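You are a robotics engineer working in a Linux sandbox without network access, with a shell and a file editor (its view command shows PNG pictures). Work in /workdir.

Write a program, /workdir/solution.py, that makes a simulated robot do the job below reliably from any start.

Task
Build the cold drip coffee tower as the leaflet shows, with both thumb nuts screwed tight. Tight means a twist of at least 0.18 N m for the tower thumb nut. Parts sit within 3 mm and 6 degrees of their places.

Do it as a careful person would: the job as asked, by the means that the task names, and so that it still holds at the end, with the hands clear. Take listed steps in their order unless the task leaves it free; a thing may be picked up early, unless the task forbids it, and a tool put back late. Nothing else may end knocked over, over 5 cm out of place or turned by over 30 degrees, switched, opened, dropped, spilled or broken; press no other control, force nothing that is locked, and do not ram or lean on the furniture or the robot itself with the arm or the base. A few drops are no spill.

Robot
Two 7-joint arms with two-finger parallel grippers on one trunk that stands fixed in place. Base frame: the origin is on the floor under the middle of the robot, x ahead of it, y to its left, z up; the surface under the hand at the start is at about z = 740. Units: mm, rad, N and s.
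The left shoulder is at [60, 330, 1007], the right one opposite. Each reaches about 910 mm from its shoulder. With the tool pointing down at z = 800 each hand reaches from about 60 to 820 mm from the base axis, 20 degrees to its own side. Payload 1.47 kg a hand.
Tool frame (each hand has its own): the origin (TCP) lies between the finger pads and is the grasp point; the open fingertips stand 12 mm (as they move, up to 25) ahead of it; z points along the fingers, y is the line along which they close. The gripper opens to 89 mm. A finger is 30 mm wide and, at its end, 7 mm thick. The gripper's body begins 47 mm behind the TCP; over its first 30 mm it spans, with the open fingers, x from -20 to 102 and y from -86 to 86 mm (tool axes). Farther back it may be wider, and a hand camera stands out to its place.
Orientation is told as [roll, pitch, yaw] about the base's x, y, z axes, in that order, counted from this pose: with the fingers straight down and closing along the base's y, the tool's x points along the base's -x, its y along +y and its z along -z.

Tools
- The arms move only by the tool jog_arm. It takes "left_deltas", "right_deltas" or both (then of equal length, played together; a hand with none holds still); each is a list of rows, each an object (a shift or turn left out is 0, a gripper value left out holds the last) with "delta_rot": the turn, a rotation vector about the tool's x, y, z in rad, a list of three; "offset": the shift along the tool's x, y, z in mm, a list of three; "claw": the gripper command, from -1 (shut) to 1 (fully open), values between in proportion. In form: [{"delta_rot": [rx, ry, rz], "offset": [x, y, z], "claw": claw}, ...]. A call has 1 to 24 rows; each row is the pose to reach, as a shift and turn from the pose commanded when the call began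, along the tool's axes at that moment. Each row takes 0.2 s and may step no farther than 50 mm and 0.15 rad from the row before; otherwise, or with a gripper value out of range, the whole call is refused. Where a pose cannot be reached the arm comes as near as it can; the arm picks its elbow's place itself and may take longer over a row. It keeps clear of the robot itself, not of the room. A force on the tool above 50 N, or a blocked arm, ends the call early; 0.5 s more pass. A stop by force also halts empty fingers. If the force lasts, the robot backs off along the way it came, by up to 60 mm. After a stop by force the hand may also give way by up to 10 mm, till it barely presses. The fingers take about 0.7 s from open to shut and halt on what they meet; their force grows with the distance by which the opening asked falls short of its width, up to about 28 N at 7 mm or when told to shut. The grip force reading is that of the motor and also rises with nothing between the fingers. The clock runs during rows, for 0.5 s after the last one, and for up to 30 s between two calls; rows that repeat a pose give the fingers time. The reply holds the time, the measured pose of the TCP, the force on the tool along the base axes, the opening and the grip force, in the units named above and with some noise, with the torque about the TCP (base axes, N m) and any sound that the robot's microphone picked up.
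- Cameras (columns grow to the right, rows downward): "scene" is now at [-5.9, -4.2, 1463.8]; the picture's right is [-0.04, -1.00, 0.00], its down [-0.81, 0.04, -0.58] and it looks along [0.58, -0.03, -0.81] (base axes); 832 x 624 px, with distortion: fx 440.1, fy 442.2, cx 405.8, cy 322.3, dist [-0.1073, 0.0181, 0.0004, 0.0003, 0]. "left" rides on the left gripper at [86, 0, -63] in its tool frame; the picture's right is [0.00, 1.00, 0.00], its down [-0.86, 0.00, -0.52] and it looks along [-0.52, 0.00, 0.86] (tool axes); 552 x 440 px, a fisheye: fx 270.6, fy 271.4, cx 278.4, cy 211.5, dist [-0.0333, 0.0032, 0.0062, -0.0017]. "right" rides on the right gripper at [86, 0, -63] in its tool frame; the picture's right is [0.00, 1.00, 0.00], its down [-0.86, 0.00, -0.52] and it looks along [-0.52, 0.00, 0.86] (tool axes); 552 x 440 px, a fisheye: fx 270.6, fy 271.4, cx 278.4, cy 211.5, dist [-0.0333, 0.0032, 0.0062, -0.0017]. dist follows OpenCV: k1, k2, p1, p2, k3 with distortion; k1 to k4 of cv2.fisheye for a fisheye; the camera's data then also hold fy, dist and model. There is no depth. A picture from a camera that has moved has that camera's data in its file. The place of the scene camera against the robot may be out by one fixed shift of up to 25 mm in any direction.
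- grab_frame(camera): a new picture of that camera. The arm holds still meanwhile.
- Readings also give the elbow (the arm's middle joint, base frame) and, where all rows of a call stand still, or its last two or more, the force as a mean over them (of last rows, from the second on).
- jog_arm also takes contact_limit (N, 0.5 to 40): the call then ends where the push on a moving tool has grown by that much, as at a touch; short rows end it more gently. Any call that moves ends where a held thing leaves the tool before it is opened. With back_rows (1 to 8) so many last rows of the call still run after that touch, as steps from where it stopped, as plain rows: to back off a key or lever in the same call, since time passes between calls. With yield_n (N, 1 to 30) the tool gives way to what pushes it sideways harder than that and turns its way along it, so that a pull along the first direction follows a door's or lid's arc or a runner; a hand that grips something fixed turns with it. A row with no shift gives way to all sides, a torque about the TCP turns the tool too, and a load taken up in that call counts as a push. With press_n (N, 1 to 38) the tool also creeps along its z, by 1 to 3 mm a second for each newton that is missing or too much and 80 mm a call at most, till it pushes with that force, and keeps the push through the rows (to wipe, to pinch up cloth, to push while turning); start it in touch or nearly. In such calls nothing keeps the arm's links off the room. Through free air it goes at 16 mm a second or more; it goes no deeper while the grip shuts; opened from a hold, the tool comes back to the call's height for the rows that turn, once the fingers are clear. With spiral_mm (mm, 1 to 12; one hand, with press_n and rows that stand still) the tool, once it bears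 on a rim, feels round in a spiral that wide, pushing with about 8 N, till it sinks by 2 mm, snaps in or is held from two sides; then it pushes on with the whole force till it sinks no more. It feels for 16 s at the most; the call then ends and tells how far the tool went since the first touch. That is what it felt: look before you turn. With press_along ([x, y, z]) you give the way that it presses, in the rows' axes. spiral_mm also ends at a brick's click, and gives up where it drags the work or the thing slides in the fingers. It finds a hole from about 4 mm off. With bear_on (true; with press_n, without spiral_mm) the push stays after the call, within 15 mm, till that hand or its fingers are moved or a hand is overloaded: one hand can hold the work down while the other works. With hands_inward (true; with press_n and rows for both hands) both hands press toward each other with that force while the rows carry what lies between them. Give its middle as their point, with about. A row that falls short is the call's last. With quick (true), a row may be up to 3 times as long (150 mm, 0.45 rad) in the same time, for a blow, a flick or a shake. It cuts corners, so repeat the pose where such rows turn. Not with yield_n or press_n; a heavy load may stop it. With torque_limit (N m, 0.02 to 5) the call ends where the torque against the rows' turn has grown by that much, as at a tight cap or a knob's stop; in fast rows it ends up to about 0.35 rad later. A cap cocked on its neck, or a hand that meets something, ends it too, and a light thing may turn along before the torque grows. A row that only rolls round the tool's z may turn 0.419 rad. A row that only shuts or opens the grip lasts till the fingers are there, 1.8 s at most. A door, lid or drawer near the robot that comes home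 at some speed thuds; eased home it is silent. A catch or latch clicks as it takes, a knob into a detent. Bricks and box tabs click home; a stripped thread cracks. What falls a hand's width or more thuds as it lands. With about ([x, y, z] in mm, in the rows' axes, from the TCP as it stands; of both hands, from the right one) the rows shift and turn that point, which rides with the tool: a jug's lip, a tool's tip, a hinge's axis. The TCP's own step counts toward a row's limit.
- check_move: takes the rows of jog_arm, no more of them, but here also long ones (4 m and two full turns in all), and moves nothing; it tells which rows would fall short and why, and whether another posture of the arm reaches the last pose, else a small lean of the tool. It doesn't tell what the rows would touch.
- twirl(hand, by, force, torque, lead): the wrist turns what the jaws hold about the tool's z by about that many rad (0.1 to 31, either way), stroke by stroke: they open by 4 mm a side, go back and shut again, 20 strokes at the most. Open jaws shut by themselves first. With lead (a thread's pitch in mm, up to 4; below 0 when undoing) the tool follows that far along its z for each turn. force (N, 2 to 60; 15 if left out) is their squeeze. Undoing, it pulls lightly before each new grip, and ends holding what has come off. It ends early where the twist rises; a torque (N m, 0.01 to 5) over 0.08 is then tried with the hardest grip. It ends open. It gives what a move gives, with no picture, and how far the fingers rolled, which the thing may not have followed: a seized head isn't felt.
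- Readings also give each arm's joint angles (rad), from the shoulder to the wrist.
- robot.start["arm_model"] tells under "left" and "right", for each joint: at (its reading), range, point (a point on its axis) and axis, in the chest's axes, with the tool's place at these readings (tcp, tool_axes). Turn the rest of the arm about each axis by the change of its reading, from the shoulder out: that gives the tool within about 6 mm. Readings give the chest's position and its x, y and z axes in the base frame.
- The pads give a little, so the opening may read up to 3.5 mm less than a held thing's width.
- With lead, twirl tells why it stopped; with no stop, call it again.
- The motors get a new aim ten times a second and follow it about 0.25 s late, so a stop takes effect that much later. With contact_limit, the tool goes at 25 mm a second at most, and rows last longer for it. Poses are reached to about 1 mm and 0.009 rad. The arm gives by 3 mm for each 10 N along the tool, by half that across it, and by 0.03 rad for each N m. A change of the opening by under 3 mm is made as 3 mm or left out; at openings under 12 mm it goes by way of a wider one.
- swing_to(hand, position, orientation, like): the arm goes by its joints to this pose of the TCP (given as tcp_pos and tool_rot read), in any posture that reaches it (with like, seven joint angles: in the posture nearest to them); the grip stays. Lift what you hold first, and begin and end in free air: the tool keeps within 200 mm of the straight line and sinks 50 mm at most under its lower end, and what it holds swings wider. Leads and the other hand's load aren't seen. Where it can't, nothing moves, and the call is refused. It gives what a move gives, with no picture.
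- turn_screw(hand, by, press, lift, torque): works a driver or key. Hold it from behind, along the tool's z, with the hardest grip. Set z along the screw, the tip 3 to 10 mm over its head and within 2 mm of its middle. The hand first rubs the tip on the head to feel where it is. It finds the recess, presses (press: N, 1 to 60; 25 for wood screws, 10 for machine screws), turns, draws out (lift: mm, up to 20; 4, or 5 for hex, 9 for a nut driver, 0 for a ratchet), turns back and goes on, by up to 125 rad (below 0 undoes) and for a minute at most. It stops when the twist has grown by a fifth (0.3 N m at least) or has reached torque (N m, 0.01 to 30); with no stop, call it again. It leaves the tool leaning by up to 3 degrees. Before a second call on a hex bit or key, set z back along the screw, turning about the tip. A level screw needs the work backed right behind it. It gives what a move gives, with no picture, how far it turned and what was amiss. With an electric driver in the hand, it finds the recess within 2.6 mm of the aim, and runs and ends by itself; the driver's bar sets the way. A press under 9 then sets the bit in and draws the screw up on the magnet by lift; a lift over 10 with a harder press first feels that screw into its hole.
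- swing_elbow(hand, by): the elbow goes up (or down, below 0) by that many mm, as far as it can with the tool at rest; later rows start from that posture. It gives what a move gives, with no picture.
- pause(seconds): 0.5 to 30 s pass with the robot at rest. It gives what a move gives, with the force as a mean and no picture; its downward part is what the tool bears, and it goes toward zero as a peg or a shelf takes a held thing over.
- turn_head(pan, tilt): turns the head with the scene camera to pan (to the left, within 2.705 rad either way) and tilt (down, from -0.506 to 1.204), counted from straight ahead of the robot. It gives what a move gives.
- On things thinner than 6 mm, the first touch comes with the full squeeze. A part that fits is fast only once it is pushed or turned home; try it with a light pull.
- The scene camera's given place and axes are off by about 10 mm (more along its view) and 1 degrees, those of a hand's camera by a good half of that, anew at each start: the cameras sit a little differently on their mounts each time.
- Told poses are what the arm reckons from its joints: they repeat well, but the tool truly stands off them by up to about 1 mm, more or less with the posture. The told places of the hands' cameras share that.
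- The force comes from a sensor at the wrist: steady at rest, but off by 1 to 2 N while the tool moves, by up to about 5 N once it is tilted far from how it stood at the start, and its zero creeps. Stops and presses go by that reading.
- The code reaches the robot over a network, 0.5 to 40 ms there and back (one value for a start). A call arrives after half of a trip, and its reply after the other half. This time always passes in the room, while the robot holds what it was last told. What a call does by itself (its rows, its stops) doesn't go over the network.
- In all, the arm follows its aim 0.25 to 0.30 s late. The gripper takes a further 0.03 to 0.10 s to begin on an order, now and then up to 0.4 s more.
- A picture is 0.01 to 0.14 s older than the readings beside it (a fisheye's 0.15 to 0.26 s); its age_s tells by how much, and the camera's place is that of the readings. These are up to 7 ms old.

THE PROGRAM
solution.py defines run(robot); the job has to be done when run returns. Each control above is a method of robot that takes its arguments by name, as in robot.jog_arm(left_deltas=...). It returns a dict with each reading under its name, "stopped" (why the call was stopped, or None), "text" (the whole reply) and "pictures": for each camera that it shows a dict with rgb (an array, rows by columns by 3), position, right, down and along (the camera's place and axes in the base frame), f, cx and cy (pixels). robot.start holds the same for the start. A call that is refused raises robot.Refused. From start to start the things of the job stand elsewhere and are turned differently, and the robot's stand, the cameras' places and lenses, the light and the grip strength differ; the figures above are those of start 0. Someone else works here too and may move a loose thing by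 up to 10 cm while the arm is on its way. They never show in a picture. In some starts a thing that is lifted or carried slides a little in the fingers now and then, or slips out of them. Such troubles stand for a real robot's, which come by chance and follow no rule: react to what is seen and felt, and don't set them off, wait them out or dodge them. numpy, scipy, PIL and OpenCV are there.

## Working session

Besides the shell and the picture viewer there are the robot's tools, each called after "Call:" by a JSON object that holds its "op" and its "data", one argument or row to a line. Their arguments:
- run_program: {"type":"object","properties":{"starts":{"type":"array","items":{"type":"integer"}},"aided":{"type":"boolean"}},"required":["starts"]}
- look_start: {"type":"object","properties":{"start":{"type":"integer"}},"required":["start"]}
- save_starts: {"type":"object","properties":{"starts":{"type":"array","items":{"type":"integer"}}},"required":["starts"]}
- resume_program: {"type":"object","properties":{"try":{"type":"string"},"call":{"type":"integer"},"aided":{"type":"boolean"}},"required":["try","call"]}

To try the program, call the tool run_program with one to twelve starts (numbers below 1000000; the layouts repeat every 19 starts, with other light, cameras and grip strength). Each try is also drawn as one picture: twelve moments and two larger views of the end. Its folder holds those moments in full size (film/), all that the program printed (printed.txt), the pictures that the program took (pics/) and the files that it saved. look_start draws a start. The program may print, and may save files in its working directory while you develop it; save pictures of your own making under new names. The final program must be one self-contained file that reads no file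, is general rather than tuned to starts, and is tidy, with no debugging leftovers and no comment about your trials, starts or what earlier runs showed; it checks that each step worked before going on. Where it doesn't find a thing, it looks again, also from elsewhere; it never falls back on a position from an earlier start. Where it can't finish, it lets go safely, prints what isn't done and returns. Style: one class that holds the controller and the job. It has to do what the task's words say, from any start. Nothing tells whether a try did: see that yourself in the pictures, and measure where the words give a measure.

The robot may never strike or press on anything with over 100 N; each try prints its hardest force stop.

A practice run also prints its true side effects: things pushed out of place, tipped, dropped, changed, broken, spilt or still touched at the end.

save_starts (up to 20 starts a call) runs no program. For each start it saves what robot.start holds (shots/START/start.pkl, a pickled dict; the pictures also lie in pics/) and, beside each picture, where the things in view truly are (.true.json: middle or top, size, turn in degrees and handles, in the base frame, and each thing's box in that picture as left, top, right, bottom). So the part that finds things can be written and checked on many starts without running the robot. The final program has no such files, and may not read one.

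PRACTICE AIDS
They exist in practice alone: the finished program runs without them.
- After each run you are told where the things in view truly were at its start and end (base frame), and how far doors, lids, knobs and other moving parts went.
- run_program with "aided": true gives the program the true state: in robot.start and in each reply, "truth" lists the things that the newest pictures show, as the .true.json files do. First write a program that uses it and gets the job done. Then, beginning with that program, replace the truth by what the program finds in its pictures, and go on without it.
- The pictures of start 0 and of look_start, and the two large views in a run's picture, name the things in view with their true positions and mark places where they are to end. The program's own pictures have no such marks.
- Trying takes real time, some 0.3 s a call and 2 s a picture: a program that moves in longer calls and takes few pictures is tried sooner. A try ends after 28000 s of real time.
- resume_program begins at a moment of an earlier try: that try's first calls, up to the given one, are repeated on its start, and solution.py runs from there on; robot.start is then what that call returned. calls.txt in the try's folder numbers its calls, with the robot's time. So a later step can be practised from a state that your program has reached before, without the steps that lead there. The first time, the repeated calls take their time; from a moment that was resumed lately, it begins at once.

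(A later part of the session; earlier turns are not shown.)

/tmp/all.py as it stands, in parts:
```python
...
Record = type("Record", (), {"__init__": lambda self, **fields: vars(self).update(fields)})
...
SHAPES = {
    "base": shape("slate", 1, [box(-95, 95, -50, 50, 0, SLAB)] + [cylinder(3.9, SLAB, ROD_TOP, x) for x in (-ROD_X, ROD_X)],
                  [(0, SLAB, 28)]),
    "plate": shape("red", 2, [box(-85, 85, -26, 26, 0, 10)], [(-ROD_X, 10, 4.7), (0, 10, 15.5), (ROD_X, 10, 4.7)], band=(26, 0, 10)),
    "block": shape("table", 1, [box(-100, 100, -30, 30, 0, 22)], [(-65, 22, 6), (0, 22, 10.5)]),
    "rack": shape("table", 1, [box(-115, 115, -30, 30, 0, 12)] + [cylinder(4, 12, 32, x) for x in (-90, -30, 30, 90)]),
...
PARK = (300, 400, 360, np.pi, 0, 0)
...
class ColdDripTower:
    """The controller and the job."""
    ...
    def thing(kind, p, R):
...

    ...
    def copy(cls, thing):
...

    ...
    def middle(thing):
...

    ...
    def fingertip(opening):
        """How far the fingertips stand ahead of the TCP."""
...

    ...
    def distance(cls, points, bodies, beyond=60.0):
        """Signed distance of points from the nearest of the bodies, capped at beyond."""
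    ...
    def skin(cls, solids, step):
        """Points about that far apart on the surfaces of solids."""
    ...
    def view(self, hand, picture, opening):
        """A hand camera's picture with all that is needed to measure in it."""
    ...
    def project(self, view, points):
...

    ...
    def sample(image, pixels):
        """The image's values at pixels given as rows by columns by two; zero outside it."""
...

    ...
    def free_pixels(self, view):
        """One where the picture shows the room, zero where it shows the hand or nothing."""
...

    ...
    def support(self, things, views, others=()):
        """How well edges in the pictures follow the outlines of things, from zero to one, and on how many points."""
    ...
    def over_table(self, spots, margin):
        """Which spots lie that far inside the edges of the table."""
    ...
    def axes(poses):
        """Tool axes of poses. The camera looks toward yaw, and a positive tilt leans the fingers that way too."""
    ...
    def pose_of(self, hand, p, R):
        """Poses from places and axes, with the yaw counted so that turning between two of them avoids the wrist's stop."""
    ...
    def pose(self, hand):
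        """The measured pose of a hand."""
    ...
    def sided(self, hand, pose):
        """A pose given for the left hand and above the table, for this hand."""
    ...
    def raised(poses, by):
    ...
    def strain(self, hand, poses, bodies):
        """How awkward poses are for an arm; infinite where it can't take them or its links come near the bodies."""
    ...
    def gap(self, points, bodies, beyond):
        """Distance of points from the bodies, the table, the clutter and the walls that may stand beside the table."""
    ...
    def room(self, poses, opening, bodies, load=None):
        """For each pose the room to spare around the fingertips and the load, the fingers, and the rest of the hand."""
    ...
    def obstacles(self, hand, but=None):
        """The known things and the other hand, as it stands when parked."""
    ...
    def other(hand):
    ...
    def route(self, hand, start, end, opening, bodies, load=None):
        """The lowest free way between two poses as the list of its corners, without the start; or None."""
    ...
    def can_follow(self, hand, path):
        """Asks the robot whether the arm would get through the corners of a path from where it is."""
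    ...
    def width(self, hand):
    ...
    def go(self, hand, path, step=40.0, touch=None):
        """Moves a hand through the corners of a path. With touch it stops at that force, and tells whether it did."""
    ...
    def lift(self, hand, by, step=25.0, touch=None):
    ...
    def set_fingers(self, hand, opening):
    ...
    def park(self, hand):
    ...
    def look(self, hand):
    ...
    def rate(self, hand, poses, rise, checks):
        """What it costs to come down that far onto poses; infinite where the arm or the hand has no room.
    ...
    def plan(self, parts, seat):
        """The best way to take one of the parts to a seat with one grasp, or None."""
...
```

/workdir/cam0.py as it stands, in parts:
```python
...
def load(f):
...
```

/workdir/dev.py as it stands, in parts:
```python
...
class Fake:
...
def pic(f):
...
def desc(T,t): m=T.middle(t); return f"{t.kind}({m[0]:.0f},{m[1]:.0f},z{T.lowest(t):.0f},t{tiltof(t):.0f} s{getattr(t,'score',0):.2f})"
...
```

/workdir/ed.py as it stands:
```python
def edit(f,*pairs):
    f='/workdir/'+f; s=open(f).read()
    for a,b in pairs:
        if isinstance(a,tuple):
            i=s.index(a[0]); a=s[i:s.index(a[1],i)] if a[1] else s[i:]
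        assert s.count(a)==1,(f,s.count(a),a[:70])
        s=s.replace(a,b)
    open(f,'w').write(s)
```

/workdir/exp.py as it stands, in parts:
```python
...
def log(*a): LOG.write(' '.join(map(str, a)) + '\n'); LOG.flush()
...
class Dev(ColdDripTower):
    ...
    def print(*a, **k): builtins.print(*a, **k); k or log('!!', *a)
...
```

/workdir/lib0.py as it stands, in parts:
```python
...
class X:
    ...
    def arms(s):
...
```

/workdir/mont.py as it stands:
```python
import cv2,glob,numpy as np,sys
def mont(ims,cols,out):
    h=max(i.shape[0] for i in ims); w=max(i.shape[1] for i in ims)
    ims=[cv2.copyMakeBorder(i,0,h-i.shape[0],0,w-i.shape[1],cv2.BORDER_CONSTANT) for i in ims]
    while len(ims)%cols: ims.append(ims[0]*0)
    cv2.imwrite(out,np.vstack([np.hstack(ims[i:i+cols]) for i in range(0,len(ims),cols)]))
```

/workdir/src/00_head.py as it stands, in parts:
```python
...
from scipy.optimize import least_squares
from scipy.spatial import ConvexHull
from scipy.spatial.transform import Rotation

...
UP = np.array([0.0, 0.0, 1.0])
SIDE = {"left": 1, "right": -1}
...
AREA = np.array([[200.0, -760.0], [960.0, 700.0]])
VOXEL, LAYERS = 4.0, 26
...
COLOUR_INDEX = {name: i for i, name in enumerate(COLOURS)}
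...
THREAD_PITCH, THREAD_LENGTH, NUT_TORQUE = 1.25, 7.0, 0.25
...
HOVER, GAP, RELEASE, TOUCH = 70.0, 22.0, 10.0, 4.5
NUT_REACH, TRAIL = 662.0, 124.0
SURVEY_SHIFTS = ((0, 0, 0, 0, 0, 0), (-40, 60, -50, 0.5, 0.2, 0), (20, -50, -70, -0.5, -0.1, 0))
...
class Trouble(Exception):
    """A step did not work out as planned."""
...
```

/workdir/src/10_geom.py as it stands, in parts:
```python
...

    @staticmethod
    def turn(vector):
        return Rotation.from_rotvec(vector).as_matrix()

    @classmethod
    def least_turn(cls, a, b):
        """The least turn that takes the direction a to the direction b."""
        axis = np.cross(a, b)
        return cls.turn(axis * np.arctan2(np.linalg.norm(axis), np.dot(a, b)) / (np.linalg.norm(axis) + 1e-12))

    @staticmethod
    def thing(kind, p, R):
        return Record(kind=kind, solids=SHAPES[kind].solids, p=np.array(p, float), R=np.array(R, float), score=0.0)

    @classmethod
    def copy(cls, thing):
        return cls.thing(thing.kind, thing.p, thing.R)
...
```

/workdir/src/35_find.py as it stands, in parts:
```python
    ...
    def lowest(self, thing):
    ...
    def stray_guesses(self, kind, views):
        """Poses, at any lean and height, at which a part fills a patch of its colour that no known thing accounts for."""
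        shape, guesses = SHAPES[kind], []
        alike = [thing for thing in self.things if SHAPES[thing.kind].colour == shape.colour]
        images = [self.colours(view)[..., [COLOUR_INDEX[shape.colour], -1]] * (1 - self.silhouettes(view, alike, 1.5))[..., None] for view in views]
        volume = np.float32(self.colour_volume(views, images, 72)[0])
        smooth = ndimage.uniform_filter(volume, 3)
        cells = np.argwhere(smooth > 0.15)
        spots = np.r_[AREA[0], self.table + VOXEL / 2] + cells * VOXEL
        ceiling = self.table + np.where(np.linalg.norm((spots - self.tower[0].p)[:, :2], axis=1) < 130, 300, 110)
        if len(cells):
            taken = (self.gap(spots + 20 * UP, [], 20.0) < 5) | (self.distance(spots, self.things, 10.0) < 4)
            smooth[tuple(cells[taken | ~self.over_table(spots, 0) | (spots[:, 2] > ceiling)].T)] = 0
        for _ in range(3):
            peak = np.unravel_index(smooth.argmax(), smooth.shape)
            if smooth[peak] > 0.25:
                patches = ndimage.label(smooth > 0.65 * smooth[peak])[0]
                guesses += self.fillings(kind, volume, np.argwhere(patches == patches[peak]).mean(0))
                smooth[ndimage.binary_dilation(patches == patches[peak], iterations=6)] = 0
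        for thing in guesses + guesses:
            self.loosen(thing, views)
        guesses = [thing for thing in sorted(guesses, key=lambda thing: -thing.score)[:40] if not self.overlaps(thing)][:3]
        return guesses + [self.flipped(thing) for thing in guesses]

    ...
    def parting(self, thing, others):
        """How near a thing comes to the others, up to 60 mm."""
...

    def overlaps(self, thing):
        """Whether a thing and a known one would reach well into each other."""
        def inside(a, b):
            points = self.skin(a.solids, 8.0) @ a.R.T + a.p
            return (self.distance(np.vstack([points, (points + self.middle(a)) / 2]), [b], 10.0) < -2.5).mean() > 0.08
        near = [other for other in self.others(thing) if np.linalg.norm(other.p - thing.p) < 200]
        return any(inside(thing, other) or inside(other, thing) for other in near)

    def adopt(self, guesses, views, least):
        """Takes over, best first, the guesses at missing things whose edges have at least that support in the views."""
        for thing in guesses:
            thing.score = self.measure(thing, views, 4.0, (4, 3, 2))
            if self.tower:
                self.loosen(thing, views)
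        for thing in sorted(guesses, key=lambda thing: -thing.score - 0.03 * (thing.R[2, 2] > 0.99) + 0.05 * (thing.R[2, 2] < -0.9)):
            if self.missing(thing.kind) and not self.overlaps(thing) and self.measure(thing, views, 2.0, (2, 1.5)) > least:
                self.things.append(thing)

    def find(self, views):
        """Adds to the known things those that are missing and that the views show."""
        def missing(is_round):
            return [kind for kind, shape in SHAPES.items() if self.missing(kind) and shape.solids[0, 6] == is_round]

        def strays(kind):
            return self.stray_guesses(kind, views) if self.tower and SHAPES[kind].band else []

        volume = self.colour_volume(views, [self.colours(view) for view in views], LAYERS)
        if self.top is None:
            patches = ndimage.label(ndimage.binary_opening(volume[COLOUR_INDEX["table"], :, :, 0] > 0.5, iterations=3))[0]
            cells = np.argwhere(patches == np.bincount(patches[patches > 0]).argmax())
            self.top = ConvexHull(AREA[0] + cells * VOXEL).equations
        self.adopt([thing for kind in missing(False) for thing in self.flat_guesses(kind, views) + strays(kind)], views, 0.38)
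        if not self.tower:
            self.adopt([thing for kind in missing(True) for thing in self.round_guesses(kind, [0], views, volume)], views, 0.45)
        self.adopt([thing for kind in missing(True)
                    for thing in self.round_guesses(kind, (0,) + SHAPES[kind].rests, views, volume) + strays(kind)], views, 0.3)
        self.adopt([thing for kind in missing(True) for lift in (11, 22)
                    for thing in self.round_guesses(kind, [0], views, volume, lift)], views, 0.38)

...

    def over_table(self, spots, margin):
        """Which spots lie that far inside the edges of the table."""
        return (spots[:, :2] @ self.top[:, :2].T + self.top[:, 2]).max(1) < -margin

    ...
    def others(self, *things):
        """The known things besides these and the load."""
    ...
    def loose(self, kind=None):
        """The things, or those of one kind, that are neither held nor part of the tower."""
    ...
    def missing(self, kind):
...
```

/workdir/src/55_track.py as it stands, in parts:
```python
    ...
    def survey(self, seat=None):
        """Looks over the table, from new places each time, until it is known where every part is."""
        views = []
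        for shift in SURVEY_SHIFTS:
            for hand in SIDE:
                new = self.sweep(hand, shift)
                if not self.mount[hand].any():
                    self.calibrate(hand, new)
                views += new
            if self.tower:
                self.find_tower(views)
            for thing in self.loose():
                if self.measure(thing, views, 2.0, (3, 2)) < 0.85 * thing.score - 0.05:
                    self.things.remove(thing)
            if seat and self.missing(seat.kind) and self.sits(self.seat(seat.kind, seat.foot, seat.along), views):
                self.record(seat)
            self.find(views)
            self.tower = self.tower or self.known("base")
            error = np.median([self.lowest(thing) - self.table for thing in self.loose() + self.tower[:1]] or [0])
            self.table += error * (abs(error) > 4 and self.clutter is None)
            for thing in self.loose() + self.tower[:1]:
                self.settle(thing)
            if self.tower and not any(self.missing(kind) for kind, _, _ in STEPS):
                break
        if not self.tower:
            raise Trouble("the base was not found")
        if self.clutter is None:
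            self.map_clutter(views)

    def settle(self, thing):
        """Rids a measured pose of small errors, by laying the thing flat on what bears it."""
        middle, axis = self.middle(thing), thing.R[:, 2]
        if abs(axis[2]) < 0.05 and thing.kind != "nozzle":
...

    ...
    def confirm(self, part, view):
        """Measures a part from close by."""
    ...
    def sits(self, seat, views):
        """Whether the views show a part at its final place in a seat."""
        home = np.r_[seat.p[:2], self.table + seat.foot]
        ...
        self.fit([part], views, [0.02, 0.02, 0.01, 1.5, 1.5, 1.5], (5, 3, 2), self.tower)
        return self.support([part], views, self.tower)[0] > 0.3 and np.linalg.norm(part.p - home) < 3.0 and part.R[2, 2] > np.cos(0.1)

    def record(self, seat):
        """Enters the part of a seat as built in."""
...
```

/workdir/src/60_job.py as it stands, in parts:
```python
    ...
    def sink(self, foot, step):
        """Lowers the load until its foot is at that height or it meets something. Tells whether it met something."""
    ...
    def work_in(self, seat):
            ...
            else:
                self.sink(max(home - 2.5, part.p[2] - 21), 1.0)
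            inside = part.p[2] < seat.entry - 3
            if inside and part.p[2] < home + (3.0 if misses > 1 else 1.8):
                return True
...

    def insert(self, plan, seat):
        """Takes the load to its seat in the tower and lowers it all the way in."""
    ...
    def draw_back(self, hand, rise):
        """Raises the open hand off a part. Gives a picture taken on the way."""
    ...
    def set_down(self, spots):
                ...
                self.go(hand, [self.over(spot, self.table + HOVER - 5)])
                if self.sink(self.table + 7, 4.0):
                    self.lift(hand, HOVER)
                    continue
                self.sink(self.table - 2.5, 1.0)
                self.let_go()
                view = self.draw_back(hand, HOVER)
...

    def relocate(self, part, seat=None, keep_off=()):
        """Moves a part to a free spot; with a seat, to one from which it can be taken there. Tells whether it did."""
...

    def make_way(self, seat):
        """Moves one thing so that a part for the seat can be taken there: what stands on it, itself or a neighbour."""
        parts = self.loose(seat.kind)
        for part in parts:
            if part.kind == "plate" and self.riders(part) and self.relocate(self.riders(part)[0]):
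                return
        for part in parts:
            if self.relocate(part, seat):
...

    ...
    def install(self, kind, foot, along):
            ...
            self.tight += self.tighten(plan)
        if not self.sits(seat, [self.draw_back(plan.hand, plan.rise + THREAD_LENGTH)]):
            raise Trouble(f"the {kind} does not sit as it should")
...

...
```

View /tmp/o.png

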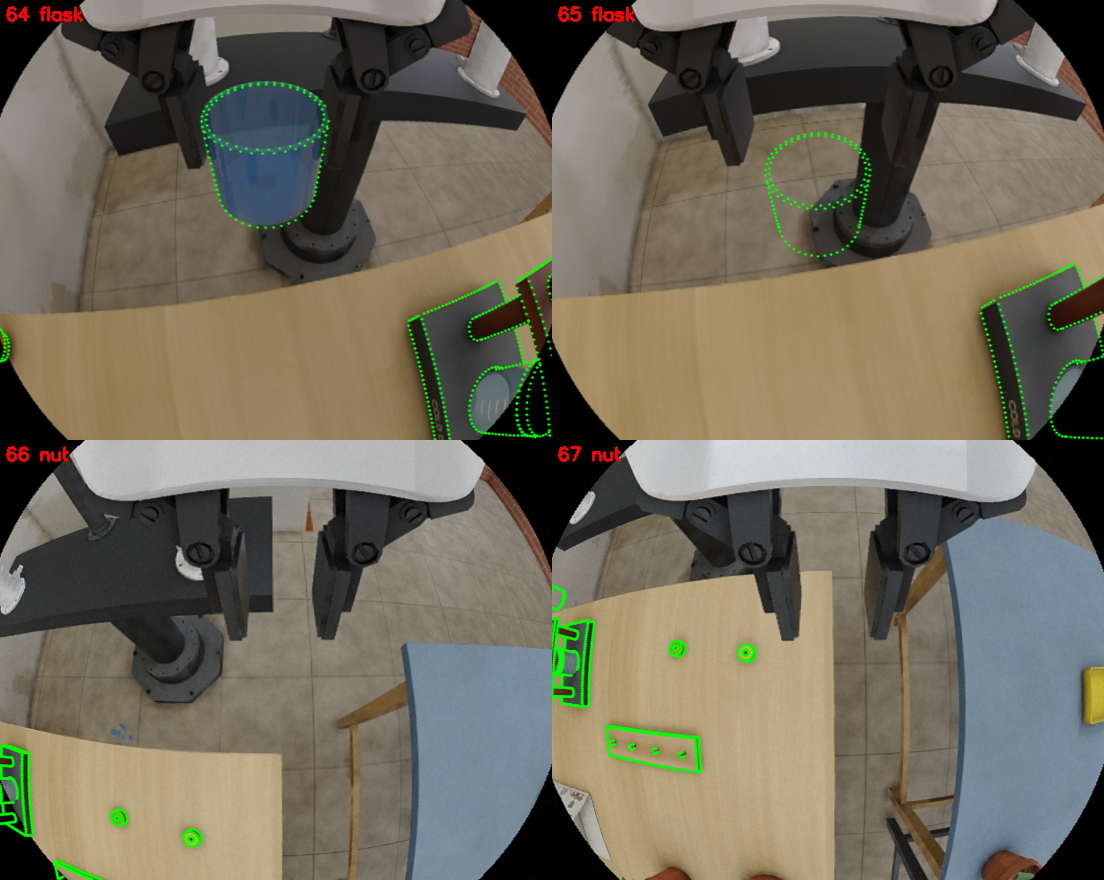

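```bash
cd /workdir; export OMP_NUM_THREADS=1; cat >> dev.py <<'E'

def state(d,n=None):
    """Controller restored from a run's checkpoint (the first by default)."""
    ns=sorted(int(f.split('_')[-1][:-4]) for f in glob.glob(d+'/state_*.pkl')); n=n or ns[0]
    st=pickle.load(open(f'{d}/state_{n}.pkl','rb')); T=ColdDripTower(Fake(int(d.split('start')[-1])))
    for k in ('mount','table','top','features'): setattr(T,k,st[k])
    T.clutter=pickle.load(open(d+'/clutter.pkl','rb')); T.arms={h:Record(**a) for h,a in st['arms'].items()}
    T.things=[Record(**t) for t in st['things']]; T.tower=[T.things[i] for i in st['tower']]
    for t in T.things: t.solids=SHAPES[t.kind].solids
    T.pose=lambda h:T.sided(h,PARK); T.width=lambda h:40.; T.can_follow=lambda h,p:True
    return T
def views(T,d,nos):
    F=sorted(glob.glob(f'{d}/pics/*.png')); out=[]
    for n in nos:
        f=f'{d}/look_{n}.pkl'; out.append(T.view(*pic(F[2+n]),pickle.load(open(f,'rb'))['opening'] if os.path.exists(f) else 88.9))
    return out
E
cat > t24.py <<'E'
from dev import *
ims=[]
for d in sorted(glob.glob('runs/020_*'))+sorted(glob.glob('runs/019_*'))[:2]:
    T=state(d); V=views(T,d,range(1,17))
    x,y=np.meshgrid(np.arange(1100,100,-5.),np.arange(800,-900,-5.),indexing='ij'); g=np.dstack([x,y,0*x+T.table]); tot=0
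    for v in V:
        px=T.project(v,g); f=T.sample(T.free_pixels(v),px)[...,None]; tot=tot+np.dstack([T.sample(v.smooth,px)*f,f])
    im=np.uint8(tot[...,2::-1]/np.maximum(tot[...,3:],1e-3)).copy(); m=T.over_table(g.reshape(-1,3),0).reshape(x.shape)
    im[m&~ndimage.binary_erosion(m)]=(0,0,255); cv2.putText(im,d[9:],(3,15),0,.5,(0,255,0),1); ims.append(im)
cv2.imwrite('/tmp/o.png',np.vstack([np.hstack(ims[i:i+3]) for i in range(0,12,3)]))
E
python t24.py
```

```text
(no output)
```

View /tmp/o.png

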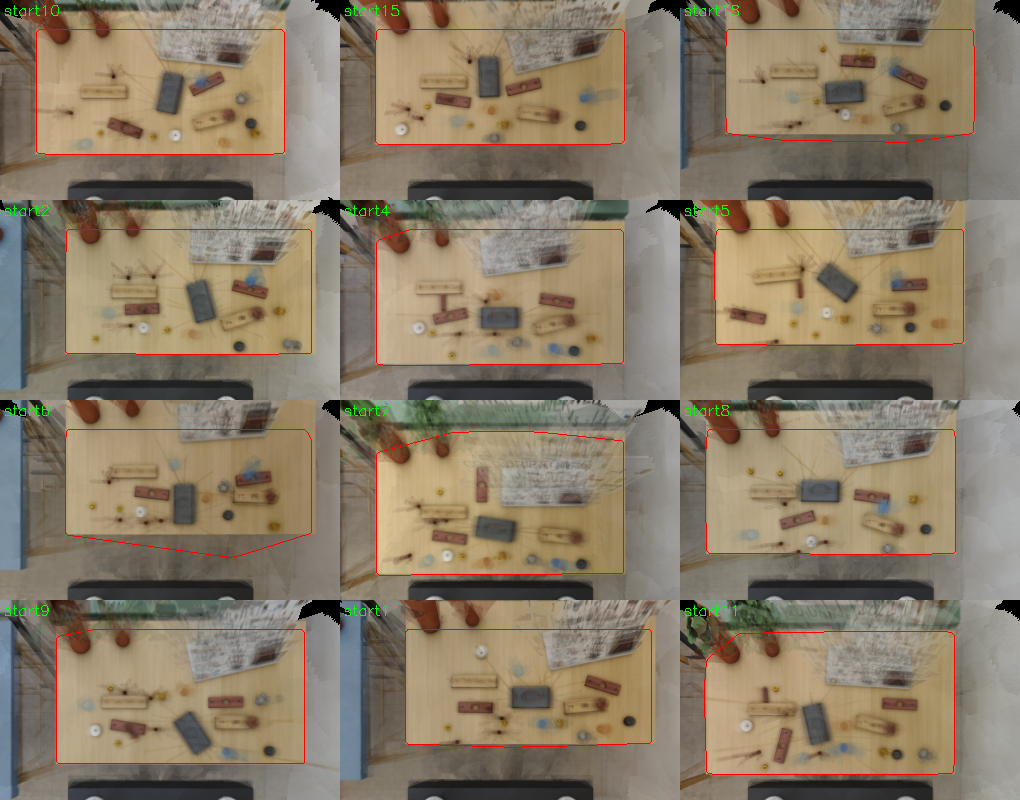

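```bash
cd /workdir; f=runs/020_start15/log.txt; a=$(grep -n "pick left basket" $f | cut -d: -f1); sed -n "$a,+16p" $f | cut -c1-150; grep -E "^(truth|found)" $f | tail -12 | head -4 | grep -o -E "(^truth|^found|basket[^a-z]*t[0-9.]*(s[0-9.]*)?)" | tr '\n' ' '; echo; a=$(grep -n "pick right basket" $f | cut -d: -f1); sed -n "$a,+16p" $f | cut -c1-190; echo; f=runs/020_start9/log.txt; a=$(grep -n "pick right basket" $f | cut -d: -f1); sed -n "$a,+13p" $f | cut -c1-150;  f=runs/020_start2/log.txt; a=$(grep -n "pick right funnel" $f | head -1| cut -d: -f1); sed -n "$a,+13p" $f | cut -c1-150
```

```text
pick left basket[412.4  31.6 740. ]t0.0 tilt 0 grasp [ 0.   0.  52.7] open 66 pick [412.36  31.59 792.65   2.55  -0.     0.  ] place [574.58  60.67 90
   #310 jog_arm l t596 [412.5, 30.8, 863.7] [0.004, 0.003, 2.555] F[-0.2, 0.5, 0.2] w57.6   q[0.049, 0.141, 0.663, 2.225, -0.115, 0.803, 0.202]
   #311 jog_arm l t597 [412.6, 31.0, 863.7] [0.004, 0.003, 2.555] F[-0.2, 0.3, 0.1] w65.5   q[0.049, 0.141, 0.663, 2.225, -0.115, 0.803, 0.202]
   #312 pic left no.85
  confirm basket[412.9  31.1 739.9]t0.0 s0.67 n101
   #313 jog_arm l t598 [412.6, 31.2, 857.9] [-0.002, -0.001, 2.546] F[0.0, 0.5, 0.3] w65.5   q[0.056, 0.159, 0.66, 2.224, -0.14, 0.798, 0.213]
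   #314 jog_arm l t602 [413.6, 31.7, 792.4] [-0.002, -0.002, 2.557] F[-0.3, 0.4, 0.0] w65.5 6.0 
   #315 jog_arm l t603 [413.7, 31.7, 792.5] [-0.002, -0.002, 2.557] F[-0.2, 0.5, 0.2] w47.5   q[0.117, 0.319, 0.581, 2.258, -0.298, 0.637, 0.332]
   #316 jog_arm l t605 [412.9, 31.2, 862.6] [-0.002, -0.002, 2.555] F[-0.2, 0.6, 0.0] w22.1  stopped in row 6 (left hand): the held thing left the too
!! Setback: the basket slipped out of the fingers
== clear 316
   #317 jog_arm l t607 [412.8, 31.2, 862.8] [-0.002, -0.002, 2.555] F[-0.1, 0.6, 0.1] w58.1   q[0.065, 0.147, 0.649, 2.218, -0.126, 0.812, 0.211]
   #318 jog_arm l t610 [298.9, 399.6, 1100.5] [0.002, 0.004, -3.136] F[-0.1, 0.5, -0.1] w58.1   q[-0.267, -0.77, -0.01, 2.295, -0.005, 1.614, -0.271]
   #319 swing_to l t611 [299.8, 399.7, 1099.9] [0.0, 0.002, -3.138] F[-0.2, 0.6, -0.2] w58.1   q[-0.267, -0.768, -0.01, 2.295, -0.007, 1.611, -0.271]
== survey 319
   #320 jog_arm l t612 [360.1, 469.8, 1059.5] [0.0, 0.246, 3.136] F[-0.2, 0.2, 0.5] w58.1   q[-0.297, -0.705, -0.161, 2.44, -0.002, 1.176, -0.436]
   #321 pic left no.86
truth found basket[412.4  31.6 740. ]t0.0s0.68 truth basket[1931.0, 333.0, 23.0]t84 basket[1858.0, 317.0, 23.0]t84 found basket[ 868.4 -378.9  841.8]t109.2s0.35 
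pick right basket[ 868.4 -378.9  841.8]t109.2 tilt 55 grasp [37.3  0.  42.5] open 66 pick [ 813.19 -389.92  836.42    3.33   -0.95    0.09] place [577.63  47.61 908.94   1.78   0.96   0.  ]
   #357 jog_arm r t696 [812.5, -391.5, 905.1] [0.162, 0.936, -2.824] F[-0.1, 0.6, 0.6] w61.9   q[-0.468, 0.761, 0.562, 1.672, 0.6, -0.173, -1.107]
   #358 jog_arm r t697 [812.5, -391.3, 905.0] [0.162, 0.936, -2.824] F[0.1, 0.3, 0.6] w66.0   q[-0.468, 0.761, 0.562, 1.672, 0.599, -0.173, -1.107]
   #359 pic right no.102
  confirm basket[ 869.  -380.3  841.1]t106.9 s0.31 n91
   #360 jog_arm r t698 [813.9, -389.8, 903.5] [0.164, 0.904, -2.831] F[0.3, 0.9, 0.1] w66.0   q[-0.377, 0.737, 0.447, 1.653, 0.625, -0.126, -1.066]
   #361 jog_arm r t702 [813.6, -391.2, 837.7] [0.15, 0.904, -2.852] F[0.0, 1.0, 0.8] w66.0 6.0 
   #362 jog_arm r t703 [813.6, -391.1, 837.8] [0.15, 0.904, -2.852] F[0.0, 0.9, 0.8] w0.0   q[-0.459, 0.911, 0.569, 1.634, 0.541, -0.253, -1.101]
!! Setback: the fingers missed the basket
== clear 362
   #363 jog_arm r t705 [813.6, -391.1, 837.8] [0.15, 0.904, -2.852] F[0.0, 0.7, 0.8] w58.1   q[-0.459, 0.911, 0.569, 1.632, 0.541, -0.253, -1.101]
   #364 jog_arm r t709 [301.2, -399.8, 1101.4] [0.005, -0.003, 3.14] F[0.0, 0.0, -0.5] w58.1   q[-0.115, -0.764, -0.096, 2.285, -0.072, 1.621, -0.187]
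   #365 swing_to r t710 [300.1, -400.2, 1099.7] [-0.002, -0.003, 3.142] F[0.2, 0.7, 0.0] w58.1   q[-0.279, -0.761, -0.003, 2.29, -0.002, 1.616, -0.281]
== survey 365
   #366 jog_arm l t711 [360.0, 470.0, 1059.8] [0.002, 0.246, 3.141] F[-0.3, 0.1, 0.3] w58.1   q[-0.309, -0.703, -0.152, 2.438, 0.007, 1.178, -0.44]
   #367 pic left no.103
   #368 jog_arm l t714 [590.7, 470.4, 1060.1] [0.004, 0.45, -3.14] F[-0.4, 0.3, 0.1] w58.1   q[-0.18, -0.079, -0.117, 2.018, 0.175, 0.778, -0.394]

pick right basket[ 597.8 -491.5  740. ]t0.0 tilt 0 grasp [ 0.   0.  52.7] open 66 pick [ 597.82 -491.54  792.65    2.95    0.      0.  ] place [ 437.9
   #186 jog_arm r t376 [598.2, -492.4, 862.1] [-0.005, 0.0, 2.941] F[-0.1, 0.2, 0.1] w58.0   q[-0.293, 0.415, -0.002, 1.803, 0.007, 0.923, -0.099]
   #187 jog_arm r t378 [597.9, -492.5, 862.4] [-0.005, 0.0, 2.941] F[-0.2, 0.0, 0.1] w66.0   q[-0.293, 0.415, -0.002, 1.803, 0.007, 0.925, -0.099]
   #188 pic right no.45
  confirm basket[ 598.  -491.6  740.8]t0.0 s0.71 n102
   #189 jog_arm r t379 [598.1, -491.8, 857.8] [0.003, 0.0, 2.941] F[-0.1, -0.1, 0.3] w66.0   q[-0.288, 0.421, -0.003, 1.81, -0.002, 0.911, -0.089]
   #190 jog_arm r t383 [597.9, -491.8, 793.0] [0.003, -0.002, 2.95] F[-0.2, 0.1, 0.1] w66.0 6.0 
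   #191 jog_arm r t385 [598.0, -491.4, 793.2] [0.0, 0.0, 2.951] F[0.0, -0.2, -0.1] w48.0   q[-0.29, 0.529, -0.003, 1.848, 0.0, 0.764, -0.101]
   #192 jog_arm r t386 [597.6, -491.5, 863.3] [0.0, 0.0, 2.951] F[0.3, -0.1, -0.7] w48.0   q[-0.286, 0.412, -0.005, 1.805, 0.002, 0.925, -0.101]
   #193 jog_arm r t387 [597.7, -491.2, 904.9] [0.0, 0.002, 2.951] F[0.2, 0.3, 0.1] w0.0  stopped in row 3 (right hand): the held thing left the tool; 
!! Setback: the basket slipped out of the fingers
== clear 193
   #194 jog_arm r t389 [597.8, -491.2, 905.1] [0.0, 0.004, 2.951] F[0.1, 0.1, 0.3] w58.0   q[-0.286, 0.358, -0.005, 1.759, 0.002, 1.023, -0.101]
   #195 jog_arm r t392 [300.1, -399.6, 1099.3] [-0.001, -0.004, 3.14] F[0.1, 0.2, 0.1] w58.0   q[-0.253, -0.763, -0.017, 2.292, -0.012, 1.614, -0.264]
pick right funnel[462.9  82.6 740. ]t0.0 tilt 0 grasp [ 0.   0.  30.7] open 72 pick [462.87  82.56 770.65   3.93   0.     0.  ] place [ 592.63 -202.07
   #81 jog_arm r t165 [461.0, 84.3, 841.3] [0.0, -0.002, -2.354] F[-0.2, 0.1, 0.2] w64.0   q[0.3, 0.572, 0.595, 1.738, -0.382, 0.949, 0.26]
   #82 jog_arm r t166 [460.8, 84.2, 840.9] [0.0, -0.002, -2.354] F[-0.1, 0.4, 0.0] w71.9   q[0.3, 0.572, 0.593, 1.74, -0.382, 0.948, 0.26]
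   #83 pic right no.21
  confirm funnel[462.5  82.  740.6]t0.0 s0.87 n64
   #84 jog_arm r t167 [462.4, 81.6, 835.6] [0.0, -0.002, -2.354] F[-0.8, 0.4, 0.2] w71.9   q[0.297, 0.579, 0.59, 1.747, -0.387, 0.935, 0.258]
   #85 jog_arm r t172 [463.1, 82.7, 770.7] [-0.004, 0.005, -2.354] F[-0.5, 0.3, 0.3] w71.9 6.0 
   #86 jog_arm r t173 [463.2, 82.6, 770.8] [-0.005, 0.005, -2.354] F[-0.4, 0.1, 0.2] w53.1   q[0.319, 0.696, 0.548, 1.77, -0.475, 0.805, 0.311]
   #87 jog_arm r t175 [462.3, 83.0, 841.3] [-0.005, 0.005, -2.354] F[-0.3, 0.2, -0.5] w53.1   q[0.283, 0.572, 0.607, 1.747, -0.387, 0.939, 0.26]
   #88 jog_arm r t179 [568.0, -151.1, 940.4] [0.002, 0.0, -2.304] F[-0.1, 0.0, 0.1] w0.0  stopped in row 15 (right hand): the held thing left the tool
!! Setback: the funnel slipped out of the fingers
== clear 88
   #89 jog_arm r t180 [568.1, -151.0, 940.5] [0.002, 0.0, -2.304] F[0.1, 0.1, 0.2] w64.0   q[-0.188, 0.293, 0.592, 1.803, -0.183, 1.098, -0.37]
   #90 jog_arm r t183 [299.4, -399.4, 1099.9] [0.002, 0.002, 3.138] F[-0.2, 0.0, 0.3] w64.0   q[-0.499, -0.778, 0.129, 2.295, 0.089, 1.618, -0.4]
```

```bash
cd /workdir; cat > /tmp/s.py <<'E'
import glob,re,numpy as np,collections
R=collections.defaultdict(list); S=collections.defaultdict(list)
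for d in sorted(glob.glob('runs/020_*')+glob.glob('runs/019_*')):
    last=None; mode=None
    for l in open(d+'/log.txt'):
        if l.startswith('== ') and l.split()[1] not in('survey','clear'): kind,foot=l.split()[1],int(l.split()[2])
        if l.startswith('pick'): mode='down'; last=None; pk=l.split()[2].split('[')[0]
        if l.startswith('  seat'): mode='in'; home=float(re.search(r'\[(.*)\]',l)[1].split()[2])
        if l.startswith('  sink'): last=(float(re.search(r'\[(.*)\]',l)[1].split()[2]),l.split()[-1])
        if last and l.startswith('  sits') and mode=='in': R[kind+str(foot)].append((last[0]-home,last[1])); S[kind+str(foot)].append(float(re.search(r' s(\S+)',l[10:])[1])); last=None
        if last and l.startswith('  confirm') and mode=='down': R['down'].append((last[0]-740,last[1])); last=None
for k,v in R.items():
    z=np.array([a for a,b in v if b=='True']); print(k,'touch',len(z),z.min().round(1),np.median(z).round(1),z.max().round(1),'none',[round(a,1) for a,b in v if b!='True'],'sits',S[k] and (min(S[k]),np.median(S[k])))
E
python /tmp/s.py
```

```text
beaker16 touch 7 -0.8 -0.1 1.4 none [-0.8, -0.1, -0.9, -0.2, -0.1, 0.3, -0.7] sits (0.53, np.float64(0.645))
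funnel65 touch 10 -0.2 0.2 1.8 none [-0.3, -0.2, -0.9, -0.6] sits (0.74, np.float64(0.86))
post22 touch 12 -1.0 0.1 0.8 none [-0.1, -0.9, -0.5, -0.9, -0.3, -0.2, -1.0, -1.5, -0.8, -0.6, -0.6, -0.4, -1.1, -1.0, -0.2, -0.4] sits (0.49, np.float64(0.6))
plate97 touch 7 -0.1 0.6 2.3 none [-1.1, 0.1, 0.1, -0.4, -1.2, -0.6] sits (0.58, np.float64(0.67))
cup99 touch 6 -0.6 0.6 0.9 none [0.1, -0.3, -1.0, -0.3, -0.3, -1.0, -0.5] sits (0.5, np.float64(0.62))
basket114 touch 10 0.0 0.8 1.4 none [-0.1] sits (0.59, np.float64(0.68))
spreader145 touch 4 -0.3 -0.1 0.2 none [-0.8, -0.8, -1.6, -1.2, -0.1, -0.4, -0.1, -2.2] sits (0.15, np.float64(0.655))
post107 touch 7 -0.8 -0.3 1.5 none [-0.4, 0.0, -0.5, -1.4, -1.4, -0.4, 0.3, 0.2, -0.4, 0.1, -0.7, 0.8, -1.1, -0.6, -0.6] sits (0.41, np.float64(0.545))
down touch 16 -0.6 -0.2 1.1 none [-0.7, -0.8, -0.6, -0.6, -0.3, -0.4, 0.0, -2.1] sits []
plate182 touch 5 0.9 0.9 3.0 none [-0.5, 0.4, -1.0, -0.3] sits (0.7, np.float64(0.8))
nut192 touch 16 -1.4 0.5 1.2 none [-0.7, -0.1] sits (0.51, np.float64(0.57))
nozzle174 touch 6 0.9 1.0 1.6 none [-0.2, -0.3, -0.6] sits (0.53, np.float64(0.61))
flask195 touch 3 0.8 1.6 1.8 none [-0.8, 0.5, -0.7, 0.5, 0.9] sits (0.6, np.float64(0.655))
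lid251 touch 2 0.1 0.2 0.2 none [-0.2, 0.1, -0.5, -0.4, -0.5, -0.4] sits (0.49, np.float64(0.59))
```

```bash
cd /workdir; export OMP_NUM_THREADS=1; grep -A42 "slipped" runs/020_start2/log.txt | grep sits; grep -A42 "slipped" runs/019_start1/log.txt | grep sits; cat > /tmp/e.py <<'E'
import sys; sys.path.insert(0,'/workdir')
from ed import edit
edit('src/00_head.py',('from scipy.spatial import ConvexHull\n',''))
edit('src/35_find.py',
(('            patches = ndimage.label(ndimage.binary_opening(volume[COLOUR_INDEX["table"]','        self.adopt([thing for kind in missing(False)'),
'''            self.top = self.table_edges(np.float32(volume[COLOUR_INDEX["table"], :, :, 0]))
'''),
('''    def over_table(self, spots, margin):''','''    @staticmethod
    def table_edges(share):
        """The left, near and right edge of the table as outward normal and offset: where its colour ends along a line."""
        share = ndimage.gaussian_filter(np.pad(share, 4), 1.0)
        spots = AREA[0] + VOXEL * (np.indices(share.shape).reshape(2, -1).T - 4)
        slopes, edges = np.stack(np.gradient(share), -1).reshape(-1, 2), []
        for side in np.pi / 2 * np.arange(1, 4):
            lines = []
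            for angle in side + np.linspace(-0.2, 0.2, 41):
                normal = np.array([np.cos(angle), np.sin(angle)])
                drops = np.bincount(np.int32((spots @ normal + 2000) / VOXEL + 0.5), -slopes @ normal)
                lines.append((drops.max(), *normal, 2000 - VOXEL * drops.argmax()))
            edges.append(max(lines)[1:])
        return np.array(edges)

    def over_table(self, spots, margin):'''),
(('    def overlaps(self, thing):','    def adopt'),'''    def plausible(self, thing):
        """Whether a thing would be borne by something, and neither reach well into a known one nor lie in the clutter."""
        def inside(a, b):
            points = self.skin(a.solids, 8.0) @ a.R.T + a.p
            return (self.distance(np.vstack([points, (points + self.middle(a)) / 2]), [b], 10.0) < -2.5).mean() > 0.08
        near = [other for other in self.others(thing) if np.linalg.norm(other.p - thing.p) < 260]
        return ((self.lowest(thing) < self.table + 26 or self.parting(thing, near) < 4)
                and self.gap(self.middle(thing)[None] + 20 * UP, [], 20.0)[0] > 0
                and not any(inside(thing, other) or inside(other, thing) for other in near))

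'''),
('[:40] if not self.overlaps(thing)][:3]','[:40] if self.plausible(thing)][:3]'),
('if self.missing(thing.kind) and not self.overlaps(thing) and','if self.missing(thing.kind) and self.plausible(thing) and'),
)
edit('src/55_track.py',
('''            if seat and self.missing(seat.kind) and self.sits(self.seat(seat.kind, seat.foot, seat.along), views):
                self.record(seat)
            self.find(views)
''','''            known = list(self.things)
            self.find(views)
            if seat and sum(thing.kind == seat.kind for thing in known) < SHAPES[seat.kind].count:
                seat = self.unless_filled(seat, views, [thing for thing in self.loose(seat.kind) if thing not in known])
'''),
('''    def settle(self, thing):''','''    def unless_filled(self, seat, views, finds):
        """Gives a seat back, unless its lost part is more likely in it than where the finds have it; then that is recorded."""
        seat = self.seat(seat.kind, seat.foot, seat.along)
        scores = [thing.score * (np.linalg.norm(thing.p - seat.p) > 12) for thing in finds] + [0] * self.missing(seat.kind)
        if self.sits(seat, views) < max(min(scores), SEATED):
            return seat
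        if not self.missing(seat.kind):
            self.things.remove(finds[np.argmin(scores)])
        self.record(seat)
        return None

    def settle(self, thing):'''),
('''        """Whether the views show a part at its final place in a seat."""''','''        """How well the views support a part at its final place in a seat."""'''),
('''        return self.support([part], views, self.tower)[0] > 0.3 and np.linalg.norm(part.p - home) < 3.0 and part.R[2, 2] > np.cos(0.1)
''','''        return self.support([part], views, self.tower)[0] * (np.linalg.norm(part.p - home) < 3.0 and part.R[2, 2] > np.cos(0.1))
'''))
edit('src/00_head.py',('NUT_REACH, TRAIL = 662.0, 124.0','NUT_REACH, TRAIL, SEATED = 662.0, 124.0, 0.35'))
edit('src/60_job.py',
('''        if not self.sits(seat, [self.draw_back(plan.hand, plan.rise + THREAD_LENGTH)]):''','''        if self.sits(seat, [self.draw_back(plan.hand, plan.rise + THREAD_LENGTH)]) < SEATED:'''),
('''            else:
                self.sink(max(home - 2.5, part.p[2] - 21), 1.0)
''','''            elif not self.sink(max(home - 6, part.p[2] - 21), 1.0) and part.p[2] < home - 4:
                raise Trouble(f"nothing bears the {part.kind} in its seat")
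'''),
('''                if self.sink(self.table + 7, 4.0):
                    self.lift(hand, HOVER)
                    continue
                self.sink(self.table - 2.5, 1.0)
''','''                if self.sink(self.table + 7, 4.0) or not self.sink(self.table - 6, 1.0):
                    self.lift(hand, HOVER)
                    continue
'''),
('''        for part in parts:
            if self.relocate(part, seat):
                return
''','''        if any(self.relocate(part, seat) for part in parts) or any(self.rake(part) for part in parts if part.kind == "plate"):
            return
'''),
('''    def make_way(self, seat):''','''    def rake(self, plate):
        """Draws a plate that lies too far off to be gripped nearer, with the open fingers behind it. Tells whether it did."""
        hand = min(SIDE, key=lambda hand: np.linalg.norm(plate.p - self.arms[hand].points[0]))
        outward = (plate.p - self.arms[hand].points[0]) * [1, 1, 0]
        away, bodies = plate.R[:, 1] * np.sign(plate.R[:, 1] @ outward), self.obstacles(hand, plate)
        for length, tilt in itertools.product((80, 60, 45, 30), (0.4, -0.4, 0.6, -0.6)) if away @ outward > 450 else ():
            R = self.axes([0, 0, 0, np.arctan2(away[1], away[0]) + np.pi * (tilt < 0), tilt, 0])
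            corner = np.r_[(plate.p + away * (SHAPES["plate"].band[0] + 7 + 7 * np.tan(abs(tilt))))[:2], self.table + 3]
            start = self.pose_of(hand, corner - R @ [15 * np.sign(tilt), 0, self.fingertip(70)], R)
            stroke = start - np.outer(np.linspace(0, length + 7, 6), np.r_[away, 0, 0, 0])
            swept = [self.thing("plate", plate.p - away * moved, plate.R) for moved in np.arange(length, 0, -15)]
            there = (min(self.parting(body, bodies) for body in swept) > 8
                     and np.isfinite(self.rate(hand, stroke, HOVER, [(70, bodies)])).all()
                     and self.route(hand, self.pose(hand), self.raised(start, HOVER), self.width(hand), bodies + [plate]))
            if there and self.can_follow(hand, there + [start, stroke[-1]]):
                self.go(hand, there)
                self.set_fingers(hand, 70)
                self.confirm(plate, self.look(hand))
                if self.go(hand, [start, stroke[-1]], 4.0, touch=8.0):
                    raise Trouble("the plate can't be drawn nearer")
                plate.p = swept[0].p
                self.go(hand, [stroke[-1] + np.r_[4 * away, 0, 0, 0], self.raised(stroke[-1], HOVER)], 14.0)
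                self.confirm(plate, self.look(hand))
                self.park(hand)
                return True
        return False

    def make_way(self, seat):'''))
E
python /tmp/e.py; sed -i 's/T=state(d); V=views(T,d,range(1,17))/T=state(d); V=views(T,d,range(1,17)); T.top=T.table_edges(np.float32(T.colour_volume(V,[T.colours(v) for v in V],1)[0,:,:,0])); print(d[9:],T.top.round(2).tolist())/' t24.py; python t24.py
```

```text
start10 [[0.0, 1.0, -624.0], [-1.0, 0.0, 328.0], [-0.0, -1.0, -624.0]]
start15 [[0.01, 1.0, -632.0], [-1.0, 0.0, 380.0], [-0.01, -1.0, -616.0]]
start18 [[0.0, 1.0, -572.0], [-1.0, 0.0, 428.0], [-0.0, -1.0, -672.0]]
start2 [[0.0, 1.0, -476.0], [-1.0, 0.0, 328.0], [0.01, -1.0, -768.0]]
start4 [[0.0, 1.0, -624.0], [-1.0, 0.0, 280.0], [-0.0, -1.0, -620.0]]
start5 [[0.0, 1.0, -624.0], [-1.0, 0.0, 380.0], [-0.01, -1.0, -616.0]]
start6 [[0.01, 1.0, -484.0], [-1.0, 0.0, 428.0], [0.01, -1.0, -768.0]]
start7 [[0.0, 1.0, -624.0], [-1.0, 0.0, 232.0], [-0.01, -1.0, -616.0]]
start8 [[0.0, 1.0, -672.0], [-1.0, 0.0, 332.0], [-0.0, -1.0, -576.0]]
start9 [[0.0, 1.0, -524.0], [-1.0, 0.0, 280.0], [-0.0, -1.0, -724.0]]
start1 [[0.0, 1.0, -476.0], [-1.0, 0.0, 380.0], [-0.0, -1.0, -764.0]]
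start11 [[0.01, 1.0, -680.0], [-1.0, 0.0, 232.0], [-0.0, -1.0, -572.0]]
```

```bash
cd /workdir; export OMP_NUM_THREADS=1; ls runs/020_start18/state_* | tr '\n' ' '; cat > t25.py <<'E'
from dev import *
d='runs/020_start18'; n=sorted(int(f.split('_')[-1][:-4]) for f in glob.glob(d+'/state_*.pkl'))[-1]
T=state(d,n); T.top=np.array([[0.0, 1.0, -572.0], [-1.0, 0.0, 428.0], [-0.0, -1.0, -672.0]]); T.reading={}
T.go=lambda h,p,*a,**k: print('go',h,np.round(p[-1],2)); T.set_fingers=T.confirm=T.park=T.look=lambda *a:None
pl=T.loose('plate')[0]; print(T.rake(pl),pl.p)
seat=T.seat('plate',182,0); t=time.time()
T.pick=lambda p: print('pick',p.hand,p.grasp.p,p.grasp.tilt,p.pick,p.place); T.set_down=lambda s: print('down',s[0].p)
print(T.plan([pl],seat),time.time()-t); print(T.relocate(pl,seat),time.time()-t)
E
python t25.py
```

```text
runs/020_start18/state_105.pkl runs/020_start18/state_131.pkl runs/020_start18/state_209.pkl runs/020_start18/state_229.pkl runs/020_start18/state_250.pkl runs/020_start18/state_270.pkl runs/020_start18/state_297.pkl runs/020_start18/state_322.pkl runs/020_start18/state_341.pkl runs/020_start18/state_377.pkl runs/020_start18/state_40.pkl runs/020_start18/state_413.pkl runs/020_start18/state_449.pkl runs/020_start18/state_485.pkl runs/020_start18/state_521.pkl runs/020_start18/state_59.pkl runs/020_start18/state_78.pkl False [791.59 -85.86 740.  ]
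None 9.70183277130127
False 84.67331171035767
```

```bash
cd /workdir; export OMP_NUM_THREADS=1; cat > t26.py <<'E'
exec(open('t25.py').read().split('pl=T.loose')[0])
plate=T.loose('plate')[0]; self=T
print([desc(T,t) for t in T.loose()])
for hand in SIDE:
  outward = (plate.p - self.arms[hand].points[0]) * [1, 1, 0]
  away, bodies = plate.R[:, 1] * np.sign(plate.R[:, 1] @ outward), self.obstacles(hand, plate)
  for length, tilt in itertools.product((60,30), (0.25,-0.25,0.4, -0.4, 0.6, -0.6)):
    R = self.axes([0, 0, 0, np.arctan2(away[1], away[0]) + np.pi * (tilt < 0), tilt, 0])
    corner = np.r_[(plate.p + away * (26 + 7 + 7 * np.tan(abs(tilt))))[:2], self.table + 3]
    start = self.pose_of(hand, corner - R @ [15 * np.sign(tilt), 0, self.fingertip(70)], R)
    stroke = start - np.outer(np.linspace(0, length + 7, 3), np.r_[away, 0, 0, 0])
    swept = [self.thing("plate", plate.p - away * moved, plate.R) for moved in np.arange(length, 0, -15)]
    print(hand,length,tilt,round(min(self.parting(body, bodies) for body in swept)),T.room(stroke,70,bodies).min(1),T.room(T.raised(stroke,65),70,bodies).min(1),T.strain(hand,stroke,bodies),T.strain(hand,T.raised(stroke,70),bodies))
E
python t26.py
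```

```text
['plate(792,-86,z740,t0 s0.65)', 'rack(741,230,z740,t0 s0.57)', 'block(574,-313,z740,t0 s0.56)', 'nut(461,179,z740,t0 s0.69)', 'nut(594,119,z740,t0 s0.68)', 'nozzle(460,-20,z740,t0 s0.67)', 'lid(591,-378,z762,t0 s0.53)', 'flask(461,79,z740,t0 s0.51)']
left 60 0.25 12 [  1.8    0.29 -12.85] [ 16.    16.   -12.69] [inf inf inf] [inf inf inf]
left 60 -0.25 12 [1.8 1.8 1.8] [16. 16. 16.] [inf inf inf] [inf inf inf]
left 60 0.4 12 [  1.8   1.8 -11.9] [ 16.     0.47 -11.5 ] [inf inf inf] [inf inf inf]
left 60 -0.4 12 [ 1.8   1.8  -2.82] [16.   16.   12.07] [inf inf inf] [inf inf inf]
left 60 0.6 12 [  1.8   -7.24 -12.76] [ 11.6   -6.82 -12.67] [inf inf inf] [ inf  inf 0.97]
left 60 -0.6 12 [  1.8   -2.37 -10.41] [16.   16.   -6.18] [inf inf inf] [ inf  inf 0.62]
left 30 0.25 42 [ 1.8   1.8  -0.36] [16.   16.   12.68] [inf inf inf] [inf inf inf]
left 30 -0.25 42 [1.8 1.8 1.8] [16. 16. 16.] [inf inf inf] [inf inf inf]
left 30 0.4 42 [1.8  1.8  1.66] [16.   14.35 -2.18] [inf inf inf] [inf inf inf]
left 30 -0.4 42 [1.8 1.8 1.8] [16. 16. 16.] [inf inf inf] [inf inf inf]
left 30 0.6 42 [ 1.8  -7.24 -7.92] [11.6  -2.65 -8.55] [inf inf inf] [inf inf inf]
left 30 -0.6 42 [ 1.8   1.8  -5.67] [16. 16. 16.] [inf inf inf] [inf inf inf]
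right 60 0.25 12 [  1.8    0.29 -12.85] [ 16.    16.   -12.69] [inf inf inf] [ inf  inf 0.84]
right 60 -0.25 12 [1.8 1.8 1.8] [16. 16. 16.] [inf inf inf] [ inf  inf 0.15]
right 60 0.4 12 [  1.8   1.8 -11.9] [ 16.     0.47 -11.5 ] [inf inf inf] [ inf 0.76 0.68]
right 60 -0.4 12 [ 1.8   1.8  -2.82] [16.   16.   12.07] [inf inf inf] [ inf 0.13 0.11]
right 60 0.6 12 [  1.8   -7.24 -12.76] [ 11.6   -6.82 -12.67] [inf inf inf] [0.66 0.62 0.67]
right 60 -0.6 12 [  1.8   -2.37 -10.41] [16.   16.   -6.18] [inf inf inf] [0.18 0.23 0.37]
right 30 0.25 42 [ 1.8   1.8  -0.36] [16.   16.   12.68] [inf inf inf] [inf inf inf]
right 30 -0.25 42 [1.8 1.8 1.8] [16. 16. 16.] [inf inf inf] [inf inf inf]
right 30 0.4 42 [1.8  1.8  1.66] [16.   14.35 -2.18] [inf inf inf] [ inf 1.33 0.71]
right 30 -0.4 42 [1.8 1.8 1.8] [16. 16. 16.] [inf inf inf] [ inf 0.67 0.1 ]
right 30 0.6 42 [ 1.8  -7.24 -7.92] [11.6  -2.65 -8.55] [inf inf inf] [0.66 0.64 0.61]
right 30 -0.6 42 [ 1.8   1.8  -5.67] [16. 16. 16.] [inf inf inf] [0.18 0.21 0.23]
```

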